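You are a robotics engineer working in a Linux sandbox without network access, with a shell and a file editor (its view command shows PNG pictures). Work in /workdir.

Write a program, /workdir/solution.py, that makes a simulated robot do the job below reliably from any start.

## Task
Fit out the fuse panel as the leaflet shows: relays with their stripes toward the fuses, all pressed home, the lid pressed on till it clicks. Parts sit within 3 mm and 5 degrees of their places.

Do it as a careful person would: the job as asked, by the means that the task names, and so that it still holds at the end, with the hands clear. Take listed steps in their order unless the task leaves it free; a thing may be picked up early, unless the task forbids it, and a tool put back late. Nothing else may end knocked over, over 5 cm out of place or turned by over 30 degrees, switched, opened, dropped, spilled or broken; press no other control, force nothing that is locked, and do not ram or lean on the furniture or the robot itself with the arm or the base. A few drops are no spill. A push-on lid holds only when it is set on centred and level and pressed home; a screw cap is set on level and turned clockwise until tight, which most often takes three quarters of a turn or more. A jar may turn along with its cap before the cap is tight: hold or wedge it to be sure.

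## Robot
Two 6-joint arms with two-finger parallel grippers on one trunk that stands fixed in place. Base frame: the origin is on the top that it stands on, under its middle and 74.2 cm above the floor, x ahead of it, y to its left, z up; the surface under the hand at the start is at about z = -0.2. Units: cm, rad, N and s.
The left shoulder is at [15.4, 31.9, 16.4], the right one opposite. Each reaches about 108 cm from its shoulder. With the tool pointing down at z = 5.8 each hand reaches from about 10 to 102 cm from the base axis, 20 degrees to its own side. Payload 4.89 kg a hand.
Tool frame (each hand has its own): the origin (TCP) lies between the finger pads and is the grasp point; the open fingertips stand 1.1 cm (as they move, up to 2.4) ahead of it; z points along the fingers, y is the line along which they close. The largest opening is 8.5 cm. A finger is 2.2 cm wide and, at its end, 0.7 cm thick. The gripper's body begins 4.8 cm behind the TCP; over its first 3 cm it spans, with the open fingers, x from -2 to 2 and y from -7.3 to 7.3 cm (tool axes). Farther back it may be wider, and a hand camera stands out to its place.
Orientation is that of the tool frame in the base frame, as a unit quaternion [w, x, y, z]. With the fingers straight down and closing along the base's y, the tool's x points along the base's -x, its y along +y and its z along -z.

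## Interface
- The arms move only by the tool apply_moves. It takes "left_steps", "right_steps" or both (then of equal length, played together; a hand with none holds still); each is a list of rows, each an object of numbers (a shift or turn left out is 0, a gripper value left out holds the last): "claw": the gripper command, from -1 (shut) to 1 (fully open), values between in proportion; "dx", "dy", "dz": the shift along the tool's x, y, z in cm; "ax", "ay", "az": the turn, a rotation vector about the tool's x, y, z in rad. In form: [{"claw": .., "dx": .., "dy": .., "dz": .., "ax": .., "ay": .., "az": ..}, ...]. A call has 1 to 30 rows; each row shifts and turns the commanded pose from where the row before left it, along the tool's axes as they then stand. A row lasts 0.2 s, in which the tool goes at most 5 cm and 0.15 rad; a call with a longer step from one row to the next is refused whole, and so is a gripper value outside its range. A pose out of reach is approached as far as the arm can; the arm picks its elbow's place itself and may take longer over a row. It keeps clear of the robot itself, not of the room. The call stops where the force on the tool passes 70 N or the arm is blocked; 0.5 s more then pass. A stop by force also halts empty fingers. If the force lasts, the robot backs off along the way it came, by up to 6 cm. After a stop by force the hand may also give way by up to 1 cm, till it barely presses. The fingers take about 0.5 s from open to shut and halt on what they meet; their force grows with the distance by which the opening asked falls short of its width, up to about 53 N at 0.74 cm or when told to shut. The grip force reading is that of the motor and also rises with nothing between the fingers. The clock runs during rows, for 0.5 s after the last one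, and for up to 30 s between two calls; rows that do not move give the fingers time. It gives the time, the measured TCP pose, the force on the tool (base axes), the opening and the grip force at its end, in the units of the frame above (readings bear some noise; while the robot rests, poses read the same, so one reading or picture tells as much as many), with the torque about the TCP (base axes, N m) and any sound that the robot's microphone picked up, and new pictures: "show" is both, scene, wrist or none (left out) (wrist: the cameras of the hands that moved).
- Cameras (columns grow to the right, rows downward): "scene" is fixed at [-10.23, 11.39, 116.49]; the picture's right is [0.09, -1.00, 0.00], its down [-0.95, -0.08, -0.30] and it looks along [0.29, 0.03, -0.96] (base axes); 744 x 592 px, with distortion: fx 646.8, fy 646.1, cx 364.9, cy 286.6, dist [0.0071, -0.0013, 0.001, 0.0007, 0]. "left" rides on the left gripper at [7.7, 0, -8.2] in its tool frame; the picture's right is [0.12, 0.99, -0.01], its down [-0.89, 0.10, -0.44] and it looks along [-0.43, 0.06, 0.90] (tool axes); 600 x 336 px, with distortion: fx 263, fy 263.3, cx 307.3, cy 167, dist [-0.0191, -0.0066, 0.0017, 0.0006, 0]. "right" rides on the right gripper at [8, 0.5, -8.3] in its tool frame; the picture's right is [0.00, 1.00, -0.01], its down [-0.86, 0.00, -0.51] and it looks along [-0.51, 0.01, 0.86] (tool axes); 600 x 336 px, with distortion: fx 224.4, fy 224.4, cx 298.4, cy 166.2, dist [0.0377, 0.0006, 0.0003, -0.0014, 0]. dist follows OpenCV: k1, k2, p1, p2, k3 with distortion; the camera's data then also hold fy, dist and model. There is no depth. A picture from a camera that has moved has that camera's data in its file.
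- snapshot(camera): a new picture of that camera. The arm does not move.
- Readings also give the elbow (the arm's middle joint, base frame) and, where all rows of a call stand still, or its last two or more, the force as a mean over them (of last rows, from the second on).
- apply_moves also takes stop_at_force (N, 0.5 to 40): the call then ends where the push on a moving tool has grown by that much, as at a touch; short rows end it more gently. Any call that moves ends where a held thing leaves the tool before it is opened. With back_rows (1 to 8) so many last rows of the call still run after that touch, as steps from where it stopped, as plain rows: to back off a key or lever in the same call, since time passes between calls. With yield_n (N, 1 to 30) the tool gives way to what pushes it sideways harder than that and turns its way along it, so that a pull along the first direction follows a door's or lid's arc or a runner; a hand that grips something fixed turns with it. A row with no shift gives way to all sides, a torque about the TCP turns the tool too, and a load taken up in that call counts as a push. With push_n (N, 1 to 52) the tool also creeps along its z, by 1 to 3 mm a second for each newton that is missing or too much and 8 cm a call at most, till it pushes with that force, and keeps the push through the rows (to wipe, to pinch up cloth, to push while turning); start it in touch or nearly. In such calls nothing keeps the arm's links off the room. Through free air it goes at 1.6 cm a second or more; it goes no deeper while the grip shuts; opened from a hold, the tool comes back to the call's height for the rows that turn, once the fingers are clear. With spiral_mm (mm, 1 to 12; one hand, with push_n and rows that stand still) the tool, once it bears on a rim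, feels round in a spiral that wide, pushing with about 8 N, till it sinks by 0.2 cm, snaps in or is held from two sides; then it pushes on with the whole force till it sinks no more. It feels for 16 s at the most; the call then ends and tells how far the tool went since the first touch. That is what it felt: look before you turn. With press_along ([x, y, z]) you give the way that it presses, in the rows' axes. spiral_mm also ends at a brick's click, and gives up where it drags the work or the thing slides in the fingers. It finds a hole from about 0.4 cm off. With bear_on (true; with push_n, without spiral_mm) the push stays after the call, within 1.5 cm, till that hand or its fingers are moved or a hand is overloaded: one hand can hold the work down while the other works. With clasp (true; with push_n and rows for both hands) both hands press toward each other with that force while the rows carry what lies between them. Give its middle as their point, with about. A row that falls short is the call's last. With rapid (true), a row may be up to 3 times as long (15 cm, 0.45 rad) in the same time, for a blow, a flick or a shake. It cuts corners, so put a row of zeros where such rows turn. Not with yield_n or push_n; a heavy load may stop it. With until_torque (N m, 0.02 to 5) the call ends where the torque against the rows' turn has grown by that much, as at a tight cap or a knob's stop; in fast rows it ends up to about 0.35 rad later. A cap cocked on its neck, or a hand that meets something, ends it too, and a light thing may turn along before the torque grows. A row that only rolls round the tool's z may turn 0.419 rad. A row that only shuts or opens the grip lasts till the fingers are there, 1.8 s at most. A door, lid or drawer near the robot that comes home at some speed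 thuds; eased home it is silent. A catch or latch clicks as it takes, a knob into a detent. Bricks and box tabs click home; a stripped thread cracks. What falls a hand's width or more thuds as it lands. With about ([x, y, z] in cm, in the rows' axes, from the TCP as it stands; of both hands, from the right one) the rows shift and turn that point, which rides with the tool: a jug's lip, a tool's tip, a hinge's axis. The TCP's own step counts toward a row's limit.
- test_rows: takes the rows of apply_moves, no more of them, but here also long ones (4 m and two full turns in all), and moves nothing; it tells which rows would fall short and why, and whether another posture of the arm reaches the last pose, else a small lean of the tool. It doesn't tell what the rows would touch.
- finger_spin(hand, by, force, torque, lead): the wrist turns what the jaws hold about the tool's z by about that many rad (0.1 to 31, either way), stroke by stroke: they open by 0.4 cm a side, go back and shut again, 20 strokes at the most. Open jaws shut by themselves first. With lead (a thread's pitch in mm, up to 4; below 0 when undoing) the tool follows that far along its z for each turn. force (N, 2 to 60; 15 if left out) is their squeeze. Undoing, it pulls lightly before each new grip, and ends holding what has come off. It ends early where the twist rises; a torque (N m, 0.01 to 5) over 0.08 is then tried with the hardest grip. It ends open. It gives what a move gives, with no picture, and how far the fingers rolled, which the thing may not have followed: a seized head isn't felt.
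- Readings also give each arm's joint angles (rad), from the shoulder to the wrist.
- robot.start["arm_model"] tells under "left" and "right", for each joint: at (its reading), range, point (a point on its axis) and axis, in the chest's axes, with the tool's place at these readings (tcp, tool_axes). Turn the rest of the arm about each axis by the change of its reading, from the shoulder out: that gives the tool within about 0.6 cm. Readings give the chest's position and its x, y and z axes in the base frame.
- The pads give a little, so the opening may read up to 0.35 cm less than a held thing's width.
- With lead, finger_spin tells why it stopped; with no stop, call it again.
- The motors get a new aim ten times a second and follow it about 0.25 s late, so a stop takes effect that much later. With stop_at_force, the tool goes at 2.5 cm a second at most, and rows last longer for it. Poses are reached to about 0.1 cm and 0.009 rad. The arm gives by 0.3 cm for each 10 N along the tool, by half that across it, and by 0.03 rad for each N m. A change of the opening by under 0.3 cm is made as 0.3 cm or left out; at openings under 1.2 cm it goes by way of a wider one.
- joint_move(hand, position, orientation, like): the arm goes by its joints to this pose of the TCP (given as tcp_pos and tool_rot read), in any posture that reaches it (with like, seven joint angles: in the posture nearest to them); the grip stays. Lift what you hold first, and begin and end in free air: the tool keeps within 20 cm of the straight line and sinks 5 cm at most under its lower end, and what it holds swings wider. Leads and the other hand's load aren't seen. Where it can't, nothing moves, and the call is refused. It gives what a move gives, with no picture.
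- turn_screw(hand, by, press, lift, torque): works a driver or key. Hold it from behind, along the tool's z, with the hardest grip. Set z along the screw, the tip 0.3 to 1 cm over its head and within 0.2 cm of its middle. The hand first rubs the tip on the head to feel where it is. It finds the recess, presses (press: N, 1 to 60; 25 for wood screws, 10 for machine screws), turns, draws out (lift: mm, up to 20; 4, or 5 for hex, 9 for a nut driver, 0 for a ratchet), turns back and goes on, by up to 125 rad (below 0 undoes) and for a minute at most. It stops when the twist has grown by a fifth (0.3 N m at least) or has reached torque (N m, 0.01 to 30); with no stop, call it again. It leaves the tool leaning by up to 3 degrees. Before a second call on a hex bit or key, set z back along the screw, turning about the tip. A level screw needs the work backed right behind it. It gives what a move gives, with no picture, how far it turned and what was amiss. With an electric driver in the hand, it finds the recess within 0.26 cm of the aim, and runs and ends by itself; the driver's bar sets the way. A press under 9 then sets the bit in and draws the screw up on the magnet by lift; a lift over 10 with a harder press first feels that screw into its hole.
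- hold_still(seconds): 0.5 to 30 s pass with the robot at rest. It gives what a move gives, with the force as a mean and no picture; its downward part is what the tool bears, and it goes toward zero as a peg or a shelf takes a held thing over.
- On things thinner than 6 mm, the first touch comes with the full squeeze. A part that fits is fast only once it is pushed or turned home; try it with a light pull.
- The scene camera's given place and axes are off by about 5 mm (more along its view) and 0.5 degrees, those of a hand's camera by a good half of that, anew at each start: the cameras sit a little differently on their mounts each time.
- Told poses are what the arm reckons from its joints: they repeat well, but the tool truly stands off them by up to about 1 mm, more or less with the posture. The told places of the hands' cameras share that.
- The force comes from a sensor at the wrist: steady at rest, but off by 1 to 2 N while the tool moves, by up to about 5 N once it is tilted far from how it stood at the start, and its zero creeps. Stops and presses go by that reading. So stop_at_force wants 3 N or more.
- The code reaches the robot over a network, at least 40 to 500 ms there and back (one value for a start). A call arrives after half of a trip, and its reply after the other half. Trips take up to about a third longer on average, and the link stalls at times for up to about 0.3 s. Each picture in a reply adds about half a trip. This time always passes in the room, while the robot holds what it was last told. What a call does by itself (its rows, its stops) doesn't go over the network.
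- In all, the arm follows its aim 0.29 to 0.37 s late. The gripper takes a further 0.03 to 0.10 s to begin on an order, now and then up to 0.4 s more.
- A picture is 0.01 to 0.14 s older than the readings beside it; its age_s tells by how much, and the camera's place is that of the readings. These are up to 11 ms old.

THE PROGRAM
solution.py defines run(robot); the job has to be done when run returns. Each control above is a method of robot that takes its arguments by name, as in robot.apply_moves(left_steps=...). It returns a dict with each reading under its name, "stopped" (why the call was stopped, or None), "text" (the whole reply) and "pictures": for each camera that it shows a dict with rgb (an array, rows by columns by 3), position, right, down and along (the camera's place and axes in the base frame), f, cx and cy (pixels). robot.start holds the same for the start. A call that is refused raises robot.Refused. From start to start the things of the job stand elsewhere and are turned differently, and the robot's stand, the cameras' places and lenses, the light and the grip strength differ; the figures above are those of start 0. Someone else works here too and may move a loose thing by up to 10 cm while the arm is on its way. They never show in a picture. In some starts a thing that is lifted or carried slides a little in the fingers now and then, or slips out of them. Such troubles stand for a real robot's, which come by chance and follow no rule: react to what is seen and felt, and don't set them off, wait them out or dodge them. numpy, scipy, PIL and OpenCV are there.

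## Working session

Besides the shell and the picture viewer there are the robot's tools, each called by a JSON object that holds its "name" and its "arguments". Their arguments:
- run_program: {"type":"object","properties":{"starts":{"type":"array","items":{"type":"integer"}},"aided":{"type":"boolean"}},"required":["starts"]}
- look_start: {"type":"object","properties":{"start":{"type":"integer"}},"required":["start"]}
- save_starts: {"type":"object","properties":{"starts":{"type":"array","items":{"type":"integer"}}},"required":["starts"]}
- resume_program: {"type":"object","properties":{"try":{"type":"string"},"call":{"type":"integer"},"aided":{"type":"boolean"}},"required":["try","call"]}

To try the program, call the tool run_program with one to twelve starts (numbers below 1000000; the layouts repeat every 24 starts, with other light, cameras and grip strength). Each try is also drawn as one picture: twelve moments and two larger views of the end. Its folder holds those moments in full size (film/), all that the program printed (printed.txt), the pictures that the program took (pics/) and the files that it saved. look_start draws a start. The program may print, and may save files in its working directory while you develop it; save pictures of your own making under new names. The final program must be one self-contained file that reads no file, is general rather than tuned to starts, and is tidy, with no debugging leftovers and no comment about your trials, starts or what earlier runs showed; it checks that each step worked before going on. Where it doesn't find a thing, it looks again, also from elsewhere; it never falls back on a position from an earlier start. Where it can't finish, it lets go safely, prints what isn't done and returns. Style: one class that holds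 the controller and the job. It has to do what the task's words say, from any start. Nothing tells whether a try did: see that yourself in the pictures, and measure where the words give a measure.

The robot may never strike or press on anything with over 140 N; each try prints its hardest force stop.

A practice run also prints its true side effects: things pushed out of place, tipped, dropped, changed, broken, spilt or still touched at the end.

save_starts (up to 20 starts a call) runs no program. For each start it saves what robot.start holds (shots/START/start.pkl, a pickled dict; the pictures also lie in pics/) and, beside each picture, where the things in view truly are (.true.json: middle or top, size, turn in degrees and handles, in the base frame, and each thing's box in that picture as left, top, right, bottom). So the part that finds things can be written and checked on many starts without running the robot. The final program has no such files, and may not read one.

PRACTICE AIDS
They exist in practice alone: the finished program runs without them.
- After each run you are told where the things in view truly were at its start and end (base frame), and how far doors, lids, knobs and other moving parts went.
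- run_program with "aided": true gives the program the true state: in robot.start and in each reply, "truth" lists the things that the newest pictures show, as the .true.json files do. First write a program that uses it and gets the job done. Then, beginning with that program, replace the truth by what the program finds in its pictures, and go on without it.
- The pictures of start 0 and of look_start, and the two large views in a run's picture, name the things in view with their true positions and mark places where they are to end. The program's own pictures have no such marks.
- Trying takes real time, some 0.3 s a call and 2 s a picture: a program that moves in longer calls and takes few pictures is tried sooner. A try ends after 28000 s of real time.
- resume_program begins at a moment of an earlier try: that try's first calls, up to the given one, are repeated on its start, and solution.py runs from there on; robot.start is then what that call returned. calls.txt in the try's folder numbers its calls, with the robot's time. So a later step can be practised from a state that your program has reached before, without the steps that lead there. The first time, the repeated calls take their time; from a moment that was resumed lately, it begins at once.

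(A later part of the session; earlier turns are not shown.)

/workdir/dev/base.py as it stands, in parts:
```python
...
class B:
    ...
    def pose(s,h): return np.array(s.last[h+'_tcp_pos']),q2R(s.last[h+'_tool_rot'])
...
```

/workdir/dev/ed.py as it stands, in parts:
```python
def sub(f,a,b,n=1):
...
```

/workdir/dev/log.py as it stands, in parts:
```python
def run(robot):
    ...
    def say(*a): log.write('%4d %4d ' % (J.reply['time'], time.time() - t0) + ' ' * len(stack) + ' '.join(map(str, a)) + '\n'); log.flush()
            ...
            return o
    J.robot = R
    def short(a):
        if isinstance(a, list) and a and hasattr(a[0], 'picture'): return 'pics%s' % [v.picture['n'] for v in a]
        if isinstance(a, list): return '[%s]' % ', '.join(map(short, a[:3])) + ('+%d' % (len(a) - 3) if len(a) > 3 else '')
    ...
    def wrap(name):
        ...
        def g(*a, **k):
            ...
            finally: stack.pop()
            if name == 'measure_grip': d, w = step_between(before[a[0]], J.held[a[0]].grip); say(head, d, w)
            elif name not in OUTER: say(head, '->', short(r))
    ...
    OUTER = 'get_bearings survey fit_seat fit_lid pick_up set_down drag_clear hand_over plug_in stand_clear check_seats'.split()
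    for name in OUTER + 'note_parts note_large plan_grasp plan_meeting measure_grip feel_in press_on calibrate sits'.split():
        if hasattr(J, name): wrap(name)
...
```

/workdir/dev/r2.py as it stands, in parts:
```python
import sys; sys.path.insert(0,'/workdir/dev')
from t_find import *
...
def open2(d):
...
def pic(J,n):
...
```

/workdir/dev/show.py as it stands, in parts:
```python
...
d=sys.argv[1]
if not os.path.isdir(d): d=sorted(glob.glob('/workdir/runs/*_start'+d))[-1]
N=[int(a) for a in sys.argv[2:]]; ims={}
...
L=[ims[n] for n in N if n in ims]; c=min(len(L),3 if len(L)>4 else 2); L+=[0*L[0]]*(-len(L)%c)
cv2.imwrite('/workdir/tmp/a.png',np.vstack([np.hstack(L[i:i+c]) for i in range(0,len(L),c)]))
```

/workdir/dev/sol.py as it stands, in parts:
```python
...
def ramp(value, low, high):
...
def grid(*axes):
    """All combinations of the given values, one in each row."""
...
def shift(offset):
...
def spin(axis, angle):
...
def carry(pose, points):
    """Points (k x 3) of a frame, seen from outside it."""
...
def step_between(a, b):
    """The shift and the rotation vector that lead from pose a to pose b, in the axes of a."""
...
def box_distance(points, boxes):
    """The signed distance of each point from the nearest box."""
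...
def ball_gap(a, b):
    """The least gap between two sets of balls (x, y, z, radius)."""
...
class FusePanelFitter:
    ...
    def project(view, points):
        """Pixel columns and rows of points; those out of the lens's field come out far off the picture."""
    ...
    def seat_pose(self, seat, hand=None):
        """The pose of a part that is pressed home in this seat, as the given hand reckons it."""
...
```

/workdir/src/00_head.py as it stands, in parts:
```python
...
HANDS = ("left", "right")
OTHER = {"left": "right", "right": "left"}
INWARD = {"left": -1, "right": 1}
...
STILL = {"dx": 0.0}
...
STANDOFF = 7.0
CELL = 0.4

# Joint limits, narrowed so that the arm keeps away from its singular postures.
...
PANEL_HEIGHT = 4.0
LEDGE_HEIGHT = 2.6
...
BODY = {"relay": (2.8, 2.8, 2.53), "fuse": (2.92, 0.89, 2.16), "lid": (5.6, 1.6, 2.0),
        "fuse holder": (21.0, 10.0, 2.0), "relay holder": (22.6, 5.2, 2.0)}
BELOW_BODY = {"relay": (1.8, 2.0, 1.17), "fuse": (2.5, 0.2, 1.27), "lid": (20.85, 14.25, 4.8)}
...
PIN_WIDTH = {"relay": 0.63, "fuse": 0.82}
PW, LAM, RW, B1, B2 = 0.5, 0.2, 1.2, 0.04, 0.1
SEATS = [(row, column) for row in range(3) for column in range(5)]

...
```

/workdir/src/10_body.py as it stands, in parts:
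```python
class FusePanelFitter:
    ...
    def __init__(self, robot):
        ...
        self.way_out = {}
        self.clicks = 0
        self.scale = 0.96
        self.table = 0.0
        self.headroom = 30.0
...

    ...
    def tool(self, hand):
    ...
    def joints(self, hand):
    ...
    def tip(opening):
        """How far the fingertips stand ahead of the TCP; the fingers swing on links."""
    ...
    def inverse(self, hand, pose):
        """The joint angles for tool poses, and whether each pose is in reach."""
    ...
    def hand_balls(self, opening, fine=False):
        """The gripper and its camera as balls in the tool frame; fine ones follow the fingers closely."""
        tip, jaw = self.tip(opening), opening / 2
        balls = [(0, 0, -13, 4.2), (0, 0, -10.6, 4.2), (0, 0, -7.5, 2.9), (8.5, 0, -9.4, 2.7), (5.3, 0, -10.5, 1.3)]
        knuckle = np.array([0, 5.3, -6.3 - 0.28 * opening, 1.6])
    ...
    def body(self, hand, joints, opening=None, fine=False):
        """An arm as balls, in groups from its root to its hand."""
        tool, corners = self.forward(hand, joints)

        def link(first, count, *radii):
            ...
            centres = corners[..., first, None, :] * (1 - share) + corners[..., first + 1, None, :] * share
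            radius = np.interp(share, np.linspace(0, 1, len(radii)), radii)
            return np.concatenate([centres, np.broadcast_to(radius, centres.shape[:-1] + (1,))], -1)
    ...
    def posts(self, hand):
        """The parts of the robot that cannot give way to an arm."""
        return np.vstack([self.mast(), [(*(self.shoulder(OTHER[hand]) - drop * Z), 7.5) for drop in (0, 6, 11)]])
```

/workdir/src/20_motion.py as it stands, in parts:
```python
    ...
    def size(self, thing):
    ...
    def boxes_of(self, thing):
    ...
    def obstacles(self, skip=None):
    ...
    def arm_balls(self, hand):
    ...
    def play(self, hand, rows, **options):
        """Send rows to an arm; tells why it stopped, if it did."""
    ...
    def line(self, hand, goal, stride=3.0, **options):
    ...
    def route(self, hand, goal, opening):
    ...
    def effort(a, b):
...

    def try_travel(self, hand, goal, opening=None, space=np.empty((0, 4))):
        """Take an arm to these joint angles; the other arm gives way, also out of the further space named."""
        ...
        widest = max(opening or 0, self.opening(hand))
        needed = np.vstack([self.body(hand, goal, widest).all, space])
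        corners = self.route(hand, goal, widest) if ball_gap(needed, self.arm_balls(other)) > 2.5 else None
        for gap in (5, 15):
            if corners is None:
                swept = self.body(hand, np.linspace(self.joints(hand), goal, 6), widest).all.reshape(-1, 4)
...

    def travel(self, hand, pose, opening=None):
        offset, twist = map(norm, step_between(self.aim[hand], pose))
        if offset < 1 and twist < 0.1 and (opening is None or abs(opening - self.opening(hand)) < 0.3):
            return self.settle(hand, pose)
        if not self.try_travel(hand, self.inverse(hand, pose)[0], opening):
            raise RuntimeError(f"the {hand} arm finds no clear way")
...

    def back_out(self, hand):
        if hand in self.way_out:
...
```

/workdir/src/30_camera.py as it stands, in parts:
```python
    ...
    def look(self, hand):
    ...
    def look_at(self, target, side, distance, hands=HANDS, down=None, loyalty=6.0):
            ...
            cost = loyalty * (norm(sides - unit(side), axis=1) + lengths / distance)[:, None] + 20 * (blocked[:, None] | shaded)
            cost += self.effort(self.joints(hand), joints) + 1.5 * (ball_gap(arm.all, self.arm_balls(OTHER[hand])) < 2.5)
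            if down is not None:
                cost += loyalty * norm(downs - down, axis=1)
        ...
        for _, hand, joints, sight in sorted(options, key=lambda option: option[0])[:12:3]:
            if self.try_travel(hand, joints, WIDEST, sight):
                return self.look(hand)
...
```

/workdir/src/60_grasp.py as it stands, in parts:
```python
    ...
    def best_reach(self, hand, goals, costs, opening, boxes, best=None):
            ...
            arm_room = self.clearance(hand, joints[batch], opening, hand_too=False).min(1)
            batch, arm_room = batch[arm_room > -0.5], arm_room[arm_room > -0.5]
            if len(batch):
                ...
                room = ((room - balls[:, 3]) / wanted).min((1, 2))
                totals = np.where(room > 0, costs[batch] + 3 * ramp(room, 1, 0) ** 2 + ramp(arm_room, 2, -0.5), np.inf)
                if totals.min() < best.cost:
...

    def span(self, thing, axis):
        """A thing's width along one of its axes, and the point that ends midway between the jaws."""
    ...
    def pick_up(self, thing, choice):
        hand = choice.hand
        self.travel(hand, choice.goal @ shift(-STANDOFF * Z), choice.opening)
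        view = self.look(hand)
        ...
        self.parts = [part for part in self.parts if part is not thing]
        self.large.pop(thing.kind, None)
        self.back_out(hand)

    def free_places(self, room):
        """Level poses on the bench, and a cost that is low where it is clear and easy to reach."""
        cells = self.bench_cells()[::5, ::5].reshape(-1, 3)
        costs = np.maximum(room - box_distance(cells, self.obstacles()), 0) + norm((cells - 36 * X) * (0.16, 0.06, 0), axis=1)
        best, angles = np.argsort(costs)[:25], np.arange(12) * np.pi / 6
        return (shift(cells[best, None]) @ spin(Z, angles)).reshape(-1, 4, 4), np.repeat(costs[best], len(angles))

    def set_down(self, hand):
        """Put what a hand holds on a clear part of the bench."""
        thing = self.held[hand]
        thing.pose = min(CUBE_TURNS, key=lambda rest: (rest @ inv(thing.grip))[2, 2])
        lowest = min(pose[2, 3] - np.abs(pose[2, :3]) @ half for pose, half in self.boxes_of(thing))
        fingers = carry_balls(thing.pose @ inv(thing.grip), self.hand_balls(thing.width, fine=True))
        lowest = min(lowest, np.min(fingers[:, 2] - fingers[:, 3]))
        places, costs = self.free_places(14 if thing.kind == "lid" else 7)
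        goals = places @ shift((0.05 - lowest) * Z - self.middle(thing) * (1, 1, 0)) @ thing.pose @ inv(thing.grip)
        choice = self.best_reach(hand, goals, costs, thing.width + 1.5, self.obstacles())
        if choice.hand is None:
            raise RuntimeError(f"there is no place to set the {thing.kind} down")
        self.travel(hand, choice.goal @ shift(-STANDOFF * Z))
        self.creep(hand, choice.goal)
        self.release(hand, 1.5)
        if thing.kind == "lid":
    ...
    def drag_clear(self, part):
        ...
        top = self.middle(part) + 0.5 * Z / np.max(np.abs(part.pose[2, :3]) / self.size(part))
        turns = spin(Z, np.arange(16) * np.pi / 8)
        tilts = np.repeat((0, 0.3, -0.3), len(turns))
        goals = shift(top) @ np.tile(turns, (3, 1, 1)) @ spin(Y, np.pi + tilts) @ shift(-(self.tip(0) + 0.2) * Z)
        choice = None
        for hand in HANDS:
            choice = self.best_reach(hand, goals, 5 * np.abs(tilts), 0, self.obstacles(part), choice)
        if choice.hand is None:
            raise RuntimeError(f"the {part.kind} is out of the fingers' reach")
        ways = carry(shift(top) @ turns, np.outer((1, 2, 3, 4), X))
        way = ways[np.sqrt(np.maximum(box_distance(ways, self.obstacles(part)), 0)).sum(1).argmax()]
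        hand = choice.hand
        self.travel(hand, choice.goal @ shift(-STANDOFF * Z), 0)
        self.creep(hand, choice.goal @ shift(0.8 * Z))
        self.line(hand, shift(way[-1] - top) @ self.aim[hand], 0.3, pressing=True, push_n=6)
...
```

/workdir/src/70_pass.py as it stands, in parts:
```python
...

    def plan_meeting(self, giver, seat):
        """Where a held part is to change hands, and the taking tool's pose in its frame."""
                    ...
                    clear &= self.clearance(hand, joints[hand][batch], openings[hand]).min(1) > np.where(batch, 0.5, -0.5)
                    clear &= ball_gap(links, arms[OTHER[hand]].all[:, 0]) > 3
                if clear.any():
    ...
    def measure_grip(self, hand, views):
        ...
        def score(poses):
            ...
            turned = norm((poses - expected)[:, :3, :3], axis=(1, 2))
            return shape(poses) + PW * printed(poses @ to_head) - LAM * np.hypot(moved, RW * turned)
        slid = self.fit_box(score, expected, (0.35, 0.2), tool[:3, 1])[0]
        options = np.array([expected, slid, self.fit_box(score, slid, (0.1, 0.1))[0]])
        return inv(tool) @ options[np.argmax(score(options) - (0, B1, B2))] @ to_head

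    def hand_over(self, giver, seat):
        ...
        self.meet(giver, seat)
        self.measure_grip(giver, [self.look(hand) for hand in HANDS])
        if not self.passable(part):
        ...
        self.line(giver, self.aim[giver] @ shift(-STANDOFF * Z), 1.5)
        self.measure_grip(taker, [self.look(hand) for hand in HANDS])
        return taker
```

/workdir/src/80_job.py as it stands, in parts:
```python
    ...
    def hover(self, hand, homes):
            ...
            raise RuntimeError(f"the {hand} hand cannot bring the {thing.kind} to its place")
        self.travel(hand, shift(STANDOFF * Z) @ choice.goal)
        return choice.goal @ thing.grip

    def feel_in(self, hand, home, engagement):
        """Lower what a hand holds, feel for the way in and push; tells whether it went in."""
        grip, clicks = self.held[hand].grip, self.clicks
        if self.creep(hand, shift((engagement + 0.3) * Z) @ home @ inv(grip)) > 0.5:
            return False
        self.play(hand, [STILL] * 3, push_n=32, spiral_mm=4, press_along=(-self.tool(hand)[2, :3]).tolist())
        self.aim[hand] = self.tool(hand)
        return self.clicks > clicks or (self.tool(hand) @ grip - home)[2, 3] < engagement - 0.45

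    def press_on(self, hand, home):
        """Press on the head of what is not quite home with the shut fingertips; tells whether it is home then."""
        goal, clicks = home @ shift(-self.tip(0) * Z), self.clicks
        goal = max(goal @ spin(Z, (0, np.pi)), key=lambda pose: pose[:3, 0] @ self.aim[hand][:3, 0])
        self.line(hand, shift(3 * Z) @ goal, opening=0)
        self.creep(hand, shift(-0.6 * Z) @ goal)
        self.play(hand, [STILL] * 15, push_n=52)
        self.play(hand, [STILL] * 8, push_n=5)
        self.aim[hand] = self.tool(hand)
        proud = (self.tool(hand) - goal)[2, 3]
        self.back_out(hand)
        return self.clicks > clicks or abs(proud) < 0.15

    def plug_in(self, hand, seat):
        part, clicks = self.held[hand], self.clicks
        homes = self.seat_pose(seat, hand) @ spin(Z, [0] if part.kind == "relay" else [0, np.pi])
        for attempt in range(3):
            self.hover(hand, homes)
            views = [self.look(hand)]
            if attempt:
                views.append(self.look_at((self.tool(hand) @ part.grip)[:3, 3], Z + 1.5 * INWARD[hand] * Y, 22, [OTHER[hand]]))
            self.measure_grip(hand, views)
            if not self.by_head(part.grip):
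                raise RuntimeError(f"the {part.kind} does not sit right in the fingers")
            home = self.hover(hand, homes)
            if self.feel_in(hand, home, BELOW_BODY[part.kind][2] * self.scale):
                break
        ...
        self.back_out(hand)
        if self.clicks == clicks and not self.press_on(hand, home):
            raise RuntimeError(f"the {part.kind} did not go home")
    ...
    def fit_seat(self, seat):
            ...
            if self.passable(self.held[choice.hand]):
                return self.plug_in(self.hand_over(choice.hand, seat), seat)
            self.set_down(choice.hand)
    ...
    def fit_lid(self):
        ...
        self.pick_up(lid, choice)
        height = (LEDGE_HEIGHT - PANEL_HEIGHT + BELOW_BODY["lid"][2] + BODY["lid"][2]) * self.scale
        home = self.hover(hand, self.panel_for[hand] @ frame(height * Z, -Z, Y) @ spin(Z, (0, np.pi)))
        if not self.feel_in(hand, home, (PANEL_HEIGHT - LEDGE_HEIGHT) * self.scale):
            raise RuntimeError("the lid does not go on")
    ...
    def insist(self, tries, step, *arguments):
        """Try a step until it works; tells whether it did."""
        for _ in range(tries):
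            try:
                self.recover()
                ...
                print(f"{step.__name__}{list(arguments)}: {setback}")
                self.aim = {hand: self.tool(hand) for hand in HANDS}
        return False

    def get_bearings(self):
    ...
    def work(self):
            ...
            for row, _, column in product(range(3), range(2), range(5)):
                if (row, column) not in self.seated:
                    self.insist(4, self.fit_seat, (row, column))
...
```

```bash
cd /workdir; python3 - <<'E'
import sys; sys.path.insert(0,'dev')
from ed import sub
sub('src/00_head.py','PW, LAM, RW, B1, B2 = 0.5, 0.2, 1.2, 0.04, 0.1\n','')
sub('src/70_pass.py','PW * printed(poses @ to_head) - LAM * np.hypot(moved, RW * turned)','0.5 * printed(poses @ to_head) - 0.22 * np.hypot(moved, 1.2 * turned)')
sub('src/70_pass.py','(0, B1, B2)','(0, 0.04, 0.12)')
sub('src/70_pass.py','giver, seat)','giver)',0)
sub('src/70_pass.py','        self.measure_grip(giver,','        part.grip = self.measure_grip(giver,')
sub('src/70_pass.py','        self.measure_grip(taker,','        self.held[taker].grip = self.measure_grip(taker,')
sub('src/70_pass.py','arms[OTHER[hand]].all[:, 0]) > 3','arms[OTHER[hand]].all[:, 0]) > 2.7')
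sub('src/80_job.py','self.hand_over(choice.hand, seat)','self.hand_over(choice.hand)')
# margins
sub('src/10_body.py','''        tip, jaw = self.tip(opening), opening / 2
        balls = [(0, 0, -13, 4.2), (0, 0, -10.6, 4.2),''','''        tip, jaw, palm = self.tip(opening), opening / 2, 4.2 if fine else 5
        balls = [(0, 0, -13, palm), (0, 0, -10.6, palm),''')
sub('src/10_body.py','''        """An arm as balls, in groups from its root to its hand."""
''','''        """An arm as balls, in groups from its root to its hand. Unless fine, the large links get the berth that the robot gives them."""
''')
sub('src/10_body.py','len(radii)), radii)','len(radii)), radii) + 1.5 * (first < 6 and not fine)')
sub('src/10_body.py','- drop * Z), 7.5)','- drop * Z), 9.3 - 0.05 * drop)')
sub('src/60_grasp.py','batch[arm_room > -0.5], arm_room[arm_room > -0.5]','batch[arm_room > -1], arm_room[arm_room > -1]')
sub('src/60_grasp.py','ramp(arm_room, 2, -0.5)','np.interp(arm_room, (-1, 0, 1.5), (12, 1, 0))')
sub('src/20_motion.py','''        corners = self.route(hand, goal, widest) if ball_gap(needed, self.arm_balls(other)) > 2.5 else None
        for gap in (5, 15):
            if corners is None:''','''        busy = other in self.way_out
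        corners = self.route(hand, goal, widest) if busy or ball_gap(needed, self.arm_balls(other)) > 2.5 else None
        for gap in (5, 15):
            if corners is None and not busy:''')
sub('src/20_motion.py','''    def travel(self, hand, pose, opening=None):
''','''    def travel(self, hand, pose, opening=None, onward=None):
        """Take a hand to a pose through free air, and clear the space for the pose that it is to go on to."""
''')
sub('src/20_motion.py','''        if not self.try_travel(hand, self.inverse(hand, pose)[0], opening):''','''        space = () if onward is None else self.body(hand, self.inverse(hand, onward)[0], opening).all
        if not self.try_travel(hand, self.inverse(hand, pose)[0], opening, space):''')
sub('src/20_motion.py','opening=None, space=np.empty((0, 4))):','opening, space):')
sub('src/20_motion.py','widest).all, space])','widest).all, *space])')
sub('src/20_motion.py','''    def back_out(self''','''    def push(self, hand, force, lowest):
        """Push straight down in small steps until a click, a force or a height is reached, then ease off."""
        start, clicks = self.tool(hand), self.clicks
        for _ in range(12):
            load, strayed = np.array(self.reply[hand + "_force"]), (self.tool(hand) - start)[:3, 3]
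            if self.clicks > clicks or load[2] > force - 3 or self.tool(hand)[2, 3] < lowest:
                break
            step = np.append((load / 100 - strayed)[:2], -min(0.45, (force - load[2]) / STIFFNESS))
            if self.line(hand, shift(step) @ self.aim[hand], 0.25, pressing=True):
                break
        self.line(hand, self.tool(hand), 1, pressing=True)

    def is_held_in(self, hand):
        """Whether what a hand grips resists a light nudge to either side."""
        rest, loads = self.aim[hand], []
        for nudge in (0.25, -0.25, 0):
            self.line(hand, rest @ shift(nudge * Y), pressing=True)
            loads.append(self.reply[hand + "_force"] @ rest[:3, 1])
        print("nudge", np.round(loads, 1))
        return loads[1] - loads[0] > 6

    def back_out(self''')
sub('src/00_head.py','CELL = 0.4\n','STIFFNESS = 33.0\nCELL = 0.4\n')
sub('src/60_grasp.py','''    def span(self''','''    def approach(self, choice, opening=None):
        self.travel(choice.hand, choice.goal @ shift(-STANDOFF * Z), opening, choice.goal)

    def span(self''')
sub('src/60_grasp.py','self.travel(hand, choice.goal @ shift(-STANDOFF * Z), choice.opening)','self.approach(choice, choice.opening)')
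sub('src/60_grasp.py','        self.travel(hand, choice.goal @ shift(-STANDOFF * Z))','        self.approach(choice)')
sub('src/60_grasp.py','self.travel(hand, choice.goal @ shift(-STANDOFF * Z), 0)','self.approach(choice, 0)')
sub('src/80_job.py','self.travel(hand, shift(STANDOFF * Z) @ choice.goal)','self.travel(hand, shift(STANDOFF * Z) @ choice.goal, onward=choice.goal)')
sub('src/60_grasp.py','''        self.large.pop(thing.kind, None)
        self.back_out(hand)
''','''        self.large.pop(thing.kind, None)
        pins = self.boxes_of(thing)[1][0][:3, 3]
        for holder in self.large.values():
            if holder.kind != "lid" and thing.pose[2, 2] < -0.7 and box_distance(pins, self.boxes_of(holder)) < 0.3:
                self.hold_down(OTHER[hand], holder, pins)
        self.back_out(hand)
        self.back_out(OTHER[hand])

    def fingertip_poses(self, spots, leans):
        """Tool poses that set the shut fingertips on these spots from above, and a cost for the lean of each."""
        heading, lean, roll = grid(np.arange(16) * np.pi / 8, leans, (0, np.pi)).T
        poses = shift(spots)[:, None] @ spin(Z, heading) @ spin(Y, np.pi + lean) @ spin(Z, roll) @ shift(-(self.tip(0) + 0.8) * Z)
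        return poses.reshape(-1, 4, 4), np.tile(3 * lean, len(spots))

    def hold_down(self, hand, holder, pins):
        """Set the fingertips on a holder, so that it stays behind when a part is pulled out of it."""
        spots = carry(holder.pose, grid(np.linspace(-0.4, 0.4, 9), [0], [0]) * self.size(holder))
        goals, costs = self.fingertip_poses(spots, (0.3, 0.6, 0.85))
        gaps = ball_gap(self.body(hand, self.inverse(hand, goals)[0], 0).all, self.arm_balls(OTHER[hand]))
        costs += np.where(gaps > 1, 0.3 * norm(goals[:, :3, 3] - pins, axis=1), np.inf)
        choice = self.best_reach(hand, goals, costs, 0, self.obstacles(holder))
        if choice.hand:
            self.approach(choice, 0)
            self.creep(hand, choice.goal @ shift(1.5 * Z))
''')
s=open('src/60_grasp.py').read()
a=s.index('        turns = spin(Z, np.arange(16) * np.pi / 8)\n        tilts'); b=s.index('        choice = None')
s=s[:a]+'        goals, costs = self.fingertip_poses([top], (0, 0.3))\n'+s[b:]
s=s.replace('goals, 5 * np.abs(tilts), 0,','goals, costs, 0,').replace('shift(top) @ turns, np.outer','shift(top) @ spin(Z, np.arange(16) * np.pi / 8), np.outer').replace('choice.goal @ shift(0.8 * Z)','choice.goal @ shift(1.4 * Z)')
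open('src/60_grasp.py','w').write(s)
sub('src/30_camera.py','''            cost += self.effort(self.joints(hand), joints) + 1.5 * (ball_gap(arm.all, self.arm_balls(OTHER[hand])) < 2.5)
''','''            crowded = ball_gap(arm.all, self.arm_balls(OTHER[hand])) < 2.5
            cost += self.effort(self.joints(hand), joints) + crowded * (50 if self.held[OTHER[hand]] else 1.5)
''')
sub('src/30_camera.py','WIDEST, sight):','WIDEST, () if self.held[OTHER[hand]] else sight):')
s=open('src/80_job.py').read()
a=s.index('    def feel_in'); b=s.index('            if not self.by_head(part.grip):')
s=s[:a]+'''    def feel_in(self, hand, home, engagement):
        """Lower what a hand holds, feel for the way in and push; tells whether it went in."""
        goal, clicks = home @ inv(self.held[hand].grip), self.clicks
        if self.creep(hand, shift((engagement + 0.3) * Z) @ goal) > 0.6:
            return False
        found = self.play(hand, [STILL] * 3, push_n=12, spiral_mm=4, press_along=(-self.tool(hand)[2, :3]).tolist())
        self.aim[hand] = self.tool(hand)
        if found and self.clicks == clicks:
            self.push(hand, 36, goal[2, 3] - 0.4)
        return self.clicks > clicks or (bool(found) and self.is_held_in(hand))

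    def press_on(self, hand, home, engagement):
        """Press on the head of what is not quite home with the shut fingertips; tells whether it is home then."""
        goal, clicks = home @ shift(-self.tip(0) * Z), self.clicks
        goal = max(goal @ spin(Z, (0, np.pi)), key=lambda pose: pose[:3, 0] @ self.aim[hand][:3, 0])
        self.line(hand, shift(3 * Z) @ goal, opening=0)
        if 0 < self.creep(hand, shift(-0.6 * Z) @ goal) < engagement + 0.8 and self.clicks == clicks:
            self.push(hand, 62, goal[2, 3] - 0.5)
        proud = (self.tool(hand) - goal)[2, 3]
        self.back_out(hand)
        return self.clicks > clicks or abs(proud) < 0.12

    def plug_in(self, hand, seat):
        part, clicks = self.held[hand], self.clicks
        homes = self.seat_pose(seat, hand) @ spin(Z, [0] if part.kind == "relay" else [0, np.pi])
        engagement = BELOW_BODY[part.kind][2] * self.scale
        for attempt in range(2):
            self.hover(hand, homes)
            slid, turned = map(norm, step_between(part.grip, self.measure_grip(hand, [self.look(hand)])))
            if attempt or slid > 0.3 or turned > 0.13:
                side_view = self.look_at((self.tool(hand) @ part.grip)[:3, 3], (-0.8, INWARD[hand], 0.6), 17, [OTHER[hand]])
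                part.grip = self.measure_grip(hand, [side_view, self.look(hand)])
'''+s[b:]
s=s.replace('home, BELOW_BODY[part.kind][2] * self.scale)','home, engagement)').replace('self.press_on(hand, home)','self.press_on(hand, home, engagement)')
s=s.replace('''        height = (LEDGE_HEIGHT - PANEL_HEIGHT + BELOW_BODY["lid"][2] + BODY["lid"][2]) * self.scale
''','''        engagement = (PANEL_HEIGHT - LEDGE_HEIGHT) * self.scale
        height = (BELOW_BODY["lid"][2] + BODY["lid"][2]) * self.scale - engagement
''').replace('home, (PANEL_HEIGHT - LEDGE_HEIGHT) * self.scale)','home, engagement)')
s=s.replace('''        for _ in range(tries):
            try:''','''        for _ in range(tries):
            try:''')
s=s.replace('''                self.aim = {hand: self.tool(hand) for hand in HANDS}
        return False''','''                self.aim = {hand: self.tool(hand) for hand in HANDS}
                self.setbacks += 1
        return False''').replace('if (row, column) not in self.seated:','if (row, column) not in self.seated and self.setbacks < 20:')
open('src/80_job.py','w').write(s)
sub('src/10_body.py','        self.clicks = 0\n','        self.clicks = 0\n        self.setbacks = 0\n')
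sub('dev/log.py','d, w = step_between(before[a[0]], J.held[a[0]].grip)','d, w = step_between(before[a[0]], r)')
sub('dev/log.py','calibrate sits','calibrate is_held_in hold_down')
sub('dev/log.py','    J.robot = R\n','    J.robot = R\n    globals()["print"] = lambda *a: say(*a) if a[0] == "nudge" else builtins.print(*a)\n')
E
dev/build.sh log; cat dev/t_grasp.py; (OMP_NUM_THREADS=1 timeout 570 python3 dev/t_grasp.py 0 > tmp/g0.txt 2>&1 & OMP_NUM_THREADS=1 timeout 570 python3 dev/t_grasp.py 1 > tmp/g1.txt 2>&1; wait); cat tmp/g0.txt tmp/g1.txt | cut -c1-260
```

```text
import sys; sys.path.insert(0,'dev')
from t_find import *
def gdesc(J,p,b):
    H=inv(p.pose)@b.goal; ax=np.rint(np.abs(H[:3,1])); w=J.span(p,ax)[0]; a,fr=J.pad_contact(p,H,w)
    return '%s c%.1f ax%s play%.1f tilt%d zz%.2f area%.2f free%.2f'%(b.hand,b.cost,'XYZ'[ax.argmax()],b.opening-w,np.degrees(np.arccos(min(1,-b.goal[2,2]))),H[2,2],a,fr)
if __name__=='__main__':
  for f in allruns()[int(sys.argv[1])::2]:
    J=load(f); J.headroom=7.5; t0=time.time(); C=[]
    for p in J.parts+[J.large['lid']]:
        if p.quality<.475 and p.kind!='lid': continue
        p.failures=0
        b=J.plan_grasp(p); C.append(b.cost)
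        if b.hand is None: print('   NONE',desc(p))
        elif b.cost>4.5: print('   ',desc(p),gdesc(J,p,b))
    print(J.name,'%.0fs'%(time.time()-t0),'med %.1f'%np.median(C),flush=True)
012_start24 7s med 1.7
012_start26 7s med 1.8
012_start28 6s med 1.9
    fuse [17.8 31.7  0.4] q0.85 -2/0.65 right c5.0 axX play1.8 tilt0 zz-0.00 area0.45 free1.44
    fuse [6.4 8.6 0.4] q0.80 -136/0.58 left c10.2 axZ play1.8 tilt22 zz-0.00 area0.71 free-0.10
012_start34 7s med 1.8
    fuse [14.5 31.7  0.4] q0.78 22/0.71 right c9.3 axX play1.8 tilt22 zz-0.38 area0.52 free0.08
    fuse [20.8 42.   0.4] q0.85 56/0.80 right c8.3 axX play1.8 tilt22 zz0.38 area0.67 free-0.15
012_start37 7s med 1.9
    fuse [24.3 44.  -0.1] q0.72 -136/0.51 left c9.0 axX play1.8 tilt22 zz0.38 area0.48 free0.92
    fuse [15.9 32.5 -0.1] q0.85 46/0.87 right c10.2 axZ play1.8 tilt22 zz-0.00 area0.64 free-0.10
    fuse [24.4  7.8 -0.1] q0.89 0/0.75 right c7.5 axX play1.8 tilt0 zz-0.00 area1.07 free-0.60
012_start39 7s med 2.1
    fuse [19.1 39.9  0.1] q0.85 24/0.84 right c10.2 axZ play1.8 tilt22 zz0.00 area0.65 free-0.10
013_start41 7s med 2.0
    fuse [13.7 50.1 -0. ] q0.81 142/0.49 left c11.6 axZ play1.8 tilt33 zz-0.00 area0.46 free-0.10
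    fuse [12.1 31.2 -0. ] q0.88 -131/0.66 right c7.9 axX play1.8 tilt11 zz-0.20 area0.94 free-0.06
    fuse [ 6.6 27.  -0. ] q0.77 140/0.52 right c9.4 axZ play1.8 tilt11 zz-0.00 area1.04 free-0.10
013_start43 7s med 1.9
    fuse [24.6 49.3  0.2] q0.73 14/0.66 left c8.1 axX play1.8 tilt22 zz-0.38 area0.63 free-0.46
    fuse [17.6 16.2  0.2] q0.81 48/0.67 right c9.0 axZ play1.8 tilt0 zz0.00 area1.47 free-0.10
    relay [  2.8 -29.4   1.1] q0.82 -100/0.52 left c8.9 axY play1.8 tilt23 zz0.38 area1.61 free-1.73
013_start45 9s med 2.0
    fuse [40.5 39.5  0. ] q0.86 17/0.68 left c9.0 axZ play1.8 tilt0 zz0.00 area1.35 free-0.10
013_start47 8s med 2.0
    fuse [36.1 14.2 -0.4] q0.78 25/0.81 left c8.8 axX play1.8 tilt0 zz0.00 area0.47 free-1.55
011_start30 7s med 1.7
    fuse [42.2 10.7  0.4] q0.80 27/0.87 right c8.8 axZ play1.8 tilt0 zz-0.00 area1.51 free-0.10
    fuse [42.8 28.9  0.4] q0.86 148/0.52 right c5.8 axX play0.6 tilt0 zz0.00 area0.60 free1.16
011_start35 8s med 1.9
    fuse [ 9.  -8.1  0.2] q0.78 125/0.49 right c7.9 axX play1.8 tilt11 zz0.20 area0.52 free1.02
    fuse [5.7 5.8 0.2] q0.79 9/0.62 right c8.7 axX play1.8 tilt22 zz-0.38 area0.63 free-0.19
    fuse [33.9  2.2  0.2] q0.85 44/0.65 left c8.9 axZ play1.8 tilt0 zz-0.00 area1.47 free-0.10
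012_start25 6s med 2.0
012_start27 7s med 1.9
    fuse [42.4 -8.4 -0.2] q0.81 -130/0.63 left c8.8 axZ play1.8 tilt0 zz-0.00 area1.60 free-0.10
    fuse [18.2 -9.7 -0.2] q0.84 144/0.61 left c5.5 axX play0.6 tilt11 zz0.20 area0.61 free1.10
    relay [ 20.7 -47.8   0.7] q0.71 L0.27/0.12 left c7.3 axY play1.8 tilt33 zz0.56 area2.65 free-1.88
012_start32 8s med 1.8
    fuse [17.4 32.6 -0.4] q0.77 17/0.71 right c9.4 axZ play1.8 tilt11 zz-0.00 area1.04 free-0.10
    fuse [20.2  6.7 -0.4] q0.77 -136/0.68 right c6.9 axX play0.6 tilt0 zz0.00 area0.41 free1.41
012_start36 7s med 1.9
    fuse [ 5.8 -5.2  0.2] q0.87 139/0.46 right c9.3 axX play1.8 tilt11 zz-0.20 area0.58 free0.74
    fuse [9.6 2.6 0.2] q0.78 47/0.58 left c10.7 axZ play1.8 tilt33 zz0.00 area0.55 free-0.10
    fuse [21.4  3.1  0.2] q0.78 -1/0.59 left c7.6 axX play1.8 tilt0 zz0.00 area0.83 free-1.05
    relay [ 12.1 -30.8   1.1] q0.78 L0.80/0.08 left c8.8 axZ play1.8 tilt22 zz-0.00 area4.31 free-0.10
012_start38 12s med 2.1
    fuse [16.9 34.8  0.4] q0.78 13/0.63 right c4.6 axX play1.8 tilt0 zz0.00 area0.42 free1.41
013_start31 7s med 1.9
    relay [ 32.1 -12.    1.3] q0.73 L0.47/0.05 right c8.2 axY play1.1 tilt11 zz0.20 area1.00 free-1.52
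013_start42 11s med 1.9
    fuse [24.9 55.7  0.1] q0.72 55/0.48 left c7.9 axX play1.8 tilt11 zz-0.20 area0.97 free-0.05
    fuse [10.1 31.9  0.1] q0.78 10/0.63 right c8.0 axX play1.8 tilt22 zz-0.38 area0.67 free-0.18
    fuse [18.2 34.5  0.1] q0.84 45/0.72 right c10.1 axZ play1.8 tilt11 zz-0.00 area1.05 free-0.10
    fuse [19.2 42.7  0.1] q0.86 135/0.45 right c9.1 axX play1.8 tilt22 zz0.38 area0.67 free-0.14
013_start44 7s med 1.9
    fuse [ 9.4  1.9 -0.3] q0.87 129/0.59 left c11.5 axZ play1.8 tilt22 zz-0.00 area0.49 free-0.10
    fuse [29.2 49.  -0.3] q0.88 126/0.57 left c7.3 axX play1.8 tilt11 zz-0.20 area1.06 free-0.03
   NONE fuse [24.5 -3.7  0.4] q0.78 -138/0.62
    fuse [ 1.2 31.2 -0.3] q0.86 -139/0.63 right c11.4 axZ play1.8 tilt11 zz0.00 area0.50 free-0.10
    fuse [ 8.6 29.8 -0.3] q0.84 43/0.66 right c10.4 axZ play1.8 tilt11 zz0.00 area0.97 free-0.10
013_start46 13s med 1.8
011_start29 6s med 1.7
011_start33 6s med 1.9
```

```bash
cd /workdir; grep -h -B5 -A3 '!! pick_up the jaws' runs/015_start44/log.txt runs/015_start46/log.txt runs/015_start32/log.txt | cut -c1-170; grep -h -B3 -A12 'drag_clear' runs/015_start46/log.txt | cut -c1-170
```

```text
 539  398   feel_in left [31.7   6.02  5.81] 1.10 -> True
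 542  399 fit_seat (1, 0) call 259 pic 72
 552  405  note_parts pics[72, 73] [43.12 11.28  0.13] 8 -> [fuse[43.2 11.5  0.1] q0.87 h-135]
 552  405  plan_grasp fuse[43.2 11.5  0.1] q0.87 h-135 -> left c1.9 o4.6
 552  405  pick_up fuse[43.2 11.5  0.1] q0.87 h-135 left c1.9 o4.6 call 263 pic 74
 566  412   !! pick_up the jaws did not close on the fuse call 270 pic 75
 568  412 fit_seat (1, 0) call 271 pic 75
 576  418  note_parts pics[75, 76] [44.07 27.55  0.13] 8 -> [fuse[44.1 27.5  0.1] q0.86 h-136, fuse[41.7 21.8  0.1] q0.87 h137]
 576  418  plan_grasp fuse[44.1 27.5  0.1] q0.86 h-136 -> left c1.7 o4.6
--
 539  389   !! pick_up the right hand did not arrive: it fell short call 263 pic 68
 539  389 fit_seat (1, 0) call 263 pic 68
 547  394  note_parts pics[68, 69] [23.56 -3.91 -0.02] 8 -> [fuse[23.3 -3.9  0. ] q0.76 h-140]
 547  399  plan_grasp fuse[23.3 -3.9  0. ] q0.76 h-140 -> right c9.9 o5.1
 547  399  pick_up fuse[23.3 -3.9  0. ] q0.76 h-140 right c9.9 o5.1 call 267 pic 70
 561  405   !! pick_up the jaws did not close on the fuse call 272 pic 71
 563  406 fit_seat (1, 0) call 273 pic 71
 568  410  note_parts pics[71, 72] [ 0.31 30.85 -0.35] 8 -> [fuse[ 0.3 30.8 -0.3] q0.83 h-139, fuse[ 7.6 30.  -0.3] q0.81 h43]
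 568  410  plan_grasp fuse[ 0.3 30.8 -0.3] q0.83 h-139 -> right c11.2 o4.6
--
 935  660   feel_in right [24.44  0.76  5.18] 1.23 -> True
 938  661 fit_seat (1, 0) call 456 pic 115
 947  668  note_parts pics[115, 116] [ 0.23 30.87 -0.35] 8 -> [fuse[ 0.3 30.8 -0.3] q0.85 h-139, fuse[ 7.5 30.  -0.3] q0.84 h43]
 947  669  plan_grasp fuse[ 0.3 30.8 -0.3] q0.85 h-139 -> right c11.6 o4.6
 947  669  pick_up fuse[ 0.3 30.8 -0.3] q0.85 h-139 right c11.6 o4.6 call 460 pic 117
 964  677   !! pick_up the jaws did not close on the fuse call 467 pic 118
 966  678 fit_seat (1, 0) call 468 pic 118
 968  679  !! fit_seat the right hand did not arrive: it fell short call 469 pic 118
 968  679 fit_seat (1, 0) call 469 pic 118
--
 847  565   feel_in left [ 30.47 -14.9    5.39] 1.26 -> True
 850  567 fit_seat (1, 3) call 346 pic 97
 862  574  note_parts pics[97, 98] [18.24  7.52 -0.27] 8 -> [fuse[18.3  7.6 -0.3] q0.81 h52]
 862  574  plan_grasp fuse[18.3  7.6 -0.3] q0.81 h52 -> left c1.5 o4.7
 862  574  pick_up fuse[18.3  7.6 -0.3] q0.81 h52 left c1.5 o4.7 call 350 pic 99
 873  579   !! pick_up the jaws did not close on the fuse call 355 pic 100
 876  580 fit_seat (1, 3) call 356 pic 100
 889  590  note_parts pics[100, 101] [45.36  3.18 -0.27] 8 -> [fuse[45.4  3.3 -0.3] q0.82 h53]
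 889  590  plan_grasp fuse[45.4  3.3 -0.3] q0.82 h53 -> right c1.5 o4.7
 493  357 fit_seat (1, 0) call 246 pic 64
 502  363  note_parts pics[64, 65] [23.46 -3.93 -0.  ] 8 -> [fuse[23.6 -3.9 -0. ] q0.80 h-139]
 502  368  plan_grasp fuse[23.6 -3.9 -0. ] q0.80 h-139 -> .
 502  368  drag_clear fuse[23.6 -3.9 -0. ] q0.80 h-139 call 250 pic 66
 511  374   *call 254 left {'stop_at_force': 6} the force on the tool changed by as much as was asked; the c None [23.56, -3.93, 2.92] F [-0.9, 0.0, 2.6] w 0.0 []
 515  376   *call 255 left {'push_n': 6}  None [20.76, -6.7, 1.8] F [-0.7, 0.1, 1.0] w 0.0 []
 531  384  note_parts pics[66, 67] [ 0.19 30.9  -0.35] 8 -> [fuse[ 0.3 30.9 -0.3] q0.85 h-139, fuse[ 7.5 30.  -0.3] q0.84 h43]
 531  385  plan_grasp fuse[ 0.3 30.9 -0.3] q0.85 h-139 -> right c11.0 o4.6
 531  385  pick_up fuse[ 0.3 30.9 -0.3] q0.85 h-139 right c11.0 o4.6 call 261 pic 68
 539  389   !! pick_up the right hand did not arrive: it fell short call 263 pic 68
 539  389 fit_seat (1, 0) call 263 pic 68
 547  394  note_parts pics[68, 69] [23.56 -3.91 -0.02] 8 -> [fuse[23.3 -3.9  0. ] q0.76 h-140]
 547  399  plan_grasp fuse[23.3 -3.9  0. ] q0.76 h-140 -> right c9.9 o5.1
 547  399  pick_up fuse[23.3 -3.9  0. ] q0.76 h-140 right c9.9 o5.1 call 267 pic 70
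 561  405   !! pick_up the jaws did not close on the fuse call 272 pic 71
 563  406 fit_seat (1, 0) call 273 pic 71
```

```bash
cd /workdir; cat > dev/crop.py <<'E'
import sys; sys.path.insert(0,'/workdir/dev')
from r2 import *
# crop.py START:x,y,z:n,n,n ...
ims=[]
for a in sys.argv[1:]:
    d,pt,ns=a.split(':'); J=open2(d); pt=np.array(eval(pt),float)
    for n in map(int,ns.split(',')):
        v=pic(J,n); c=J.project(v,pt); k=3.; M=np.float32([[k,0,180-k*c[0]],[0,k,180-k*c[1]]]); im=cv2.warpAffine(v.picture['rgb'][...,::-1],M,(360,360),flags=cv2.INTER_CUBIC)
        for p in J.parts+[Item(kind=t.kind,pose=J.tool(h)@t.grip) for h,t in J.held.items() if t]:
            for (P,half),col in zip(J.boxes_of(p),((255,255,0),(255,0,255))):
                C=grid(*[(-1,1)]*3); q=np.int32(J.project(v,carry(P,C*half))*k+M[:,2])
                for i in range(8):
                    for j in range(i):
                        if abs(C[i]-C[j]).sum()==2 and abs(q).max()<3000: cv2.line(im,tuple(map(int,q[i])),tuple(map(int,q[j])),col,1)
        T=[t for t in v.truth or [] if 'centre' in t and norm(t['centre']-pt)<5]
        print(d,n,[(t['name'],t['centre'],t.get('tilt')) for t in T]); cv2.putText(im,'%s %d'%(d,n),(5,20),0,.6,(0,255,0),2); ims.append(im)
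c=min(len(ims),5); ims+=[0*ims[0]]*(-len(ims)%c); cv2.imwrite('/workdir/tmp/a.png',np.vstack([np.hstack(ims[i:i+c]) for i in range(0,len(ims),c)]))
E
python3 dev/crop.py 46:23.5,-3.9,0:64,65,68,69,70 46:0.3,30.8,-.3:117,118 44:43.2,11.5,0:74 32:18.3,7.6,-.3:99; grep -h "h-135\|h-136" runs/015_start44/log.txt | grep plan_ | cut -c1-90;  grep -h "h5[0-9]" runs/015_start32/log.txt | grep plan_ | cut -c1-90
```

```text
46 64 [('blade fuse', [22.9, -4.0, -0.3], 74)]
46 65 [('blade fuse', [22.9, -4.0, -0.3], 74)]
46 68 [('blade fuse', [22.8, -4.0, -0.3], 76)]
46 69 [('blade fuse', [22.8, -4.0, -0.3], 76)]
46 70 [('blade fuse', [22.8, -4.0, -0.3], 76)]
46 117 [('blade fuse', [-0.3, 30.6, -0.4], 90)]
46 118 [('blade fuse', [-0.8, 31.8, -0.4], 90)]
44 74 [('blade fuse', [43.3, 12.1, 0.0], 90)]
 552  405  plan_grasp fuse[43.2 11.5  0.1] q0.87 h-135 -> left c1.9 o4.6
 576  418  plan_grasp fuse[44.1 27.5  0.1] q0.86 h-136 -> left c1.7 o4.6
 862  574  plan_grasp fuse[18.3  7.6 -0.3] q0.81 h52 -> left c1.5 o4.7
 889  590  plan_grasp fuse[45.4  3.3 -0.3] q0.82 h53 -> right c1.5 o4.7
1225  818  plan_grasp fuse[26.4  3.1 -0.3] q0.81 h52 -> right c1.5 o4.7Traceback (most recent call last):
  File "/workdir/dev/crop.py", line 6, in <module>
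    d,pt,ns=a.split(':'); J=open2(d); pt=np.array(eval(pt),float)
                            ~~~~~^^^
  File "/workdir/dev/r2.py", line 10, in open2
    S=list(stream(d))
  File "/workdir/dev/r2.py", line 4, in stream
    with open(d+'/rec2.pkl','rb') as f:
         ~~~~^^^^^^^^^^^^^^^^^^^^
FileNotFoundError: [Errno 2] No such file or directory: '/workdir/runs/016_start32/rec2.pkl'
```

View /workdir/tmp/a.png

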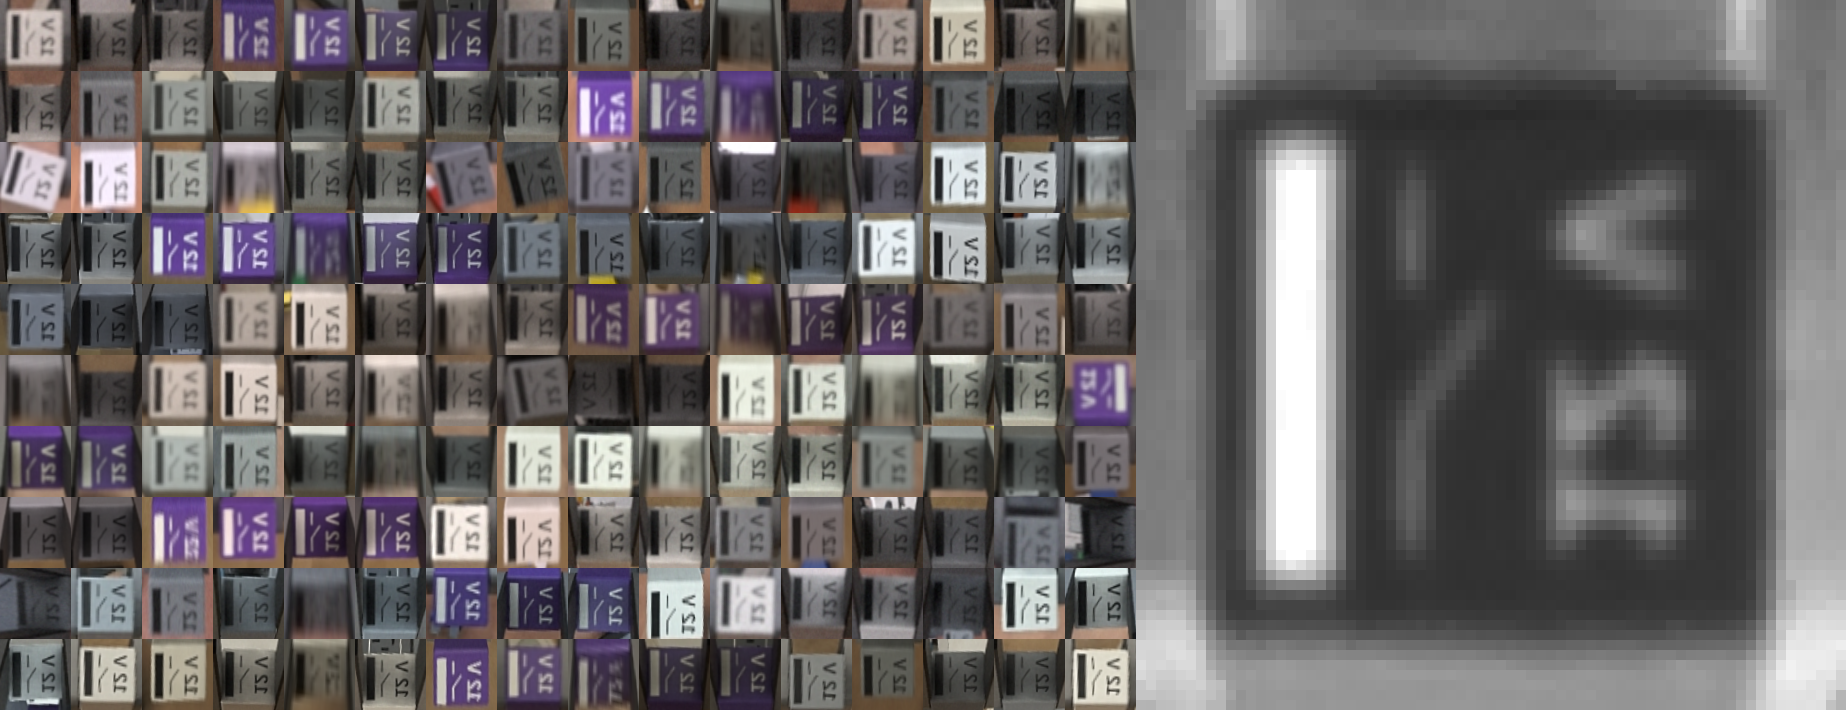

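```bash
cd /workdir; sed -i "s#d=sorted(glob.glob('/workdir/runs/\*_start'+d))\[-1\]#d=os.path.dirname(sorted(glob.glob('/workdir/runs/*_start'+d+'/rec2.pkl'))[-1])#" dev/r2.py dev/show.py; python3 dev/crop.py 46:23.5,-3.9,0:64,65,68,69,70 46:0.3,30.8,-.3:117,118 44:43.2,11.5,0:74,75 32:18.3,7.6,-.3:99 | tail -3
```

```text
44 74 [('blade fuse', [43.3, 12.1, 0.0], 90)]
44 75 []
32 99 [('blade fuse', [17.6, 7.4, -0.3], 90)]
```

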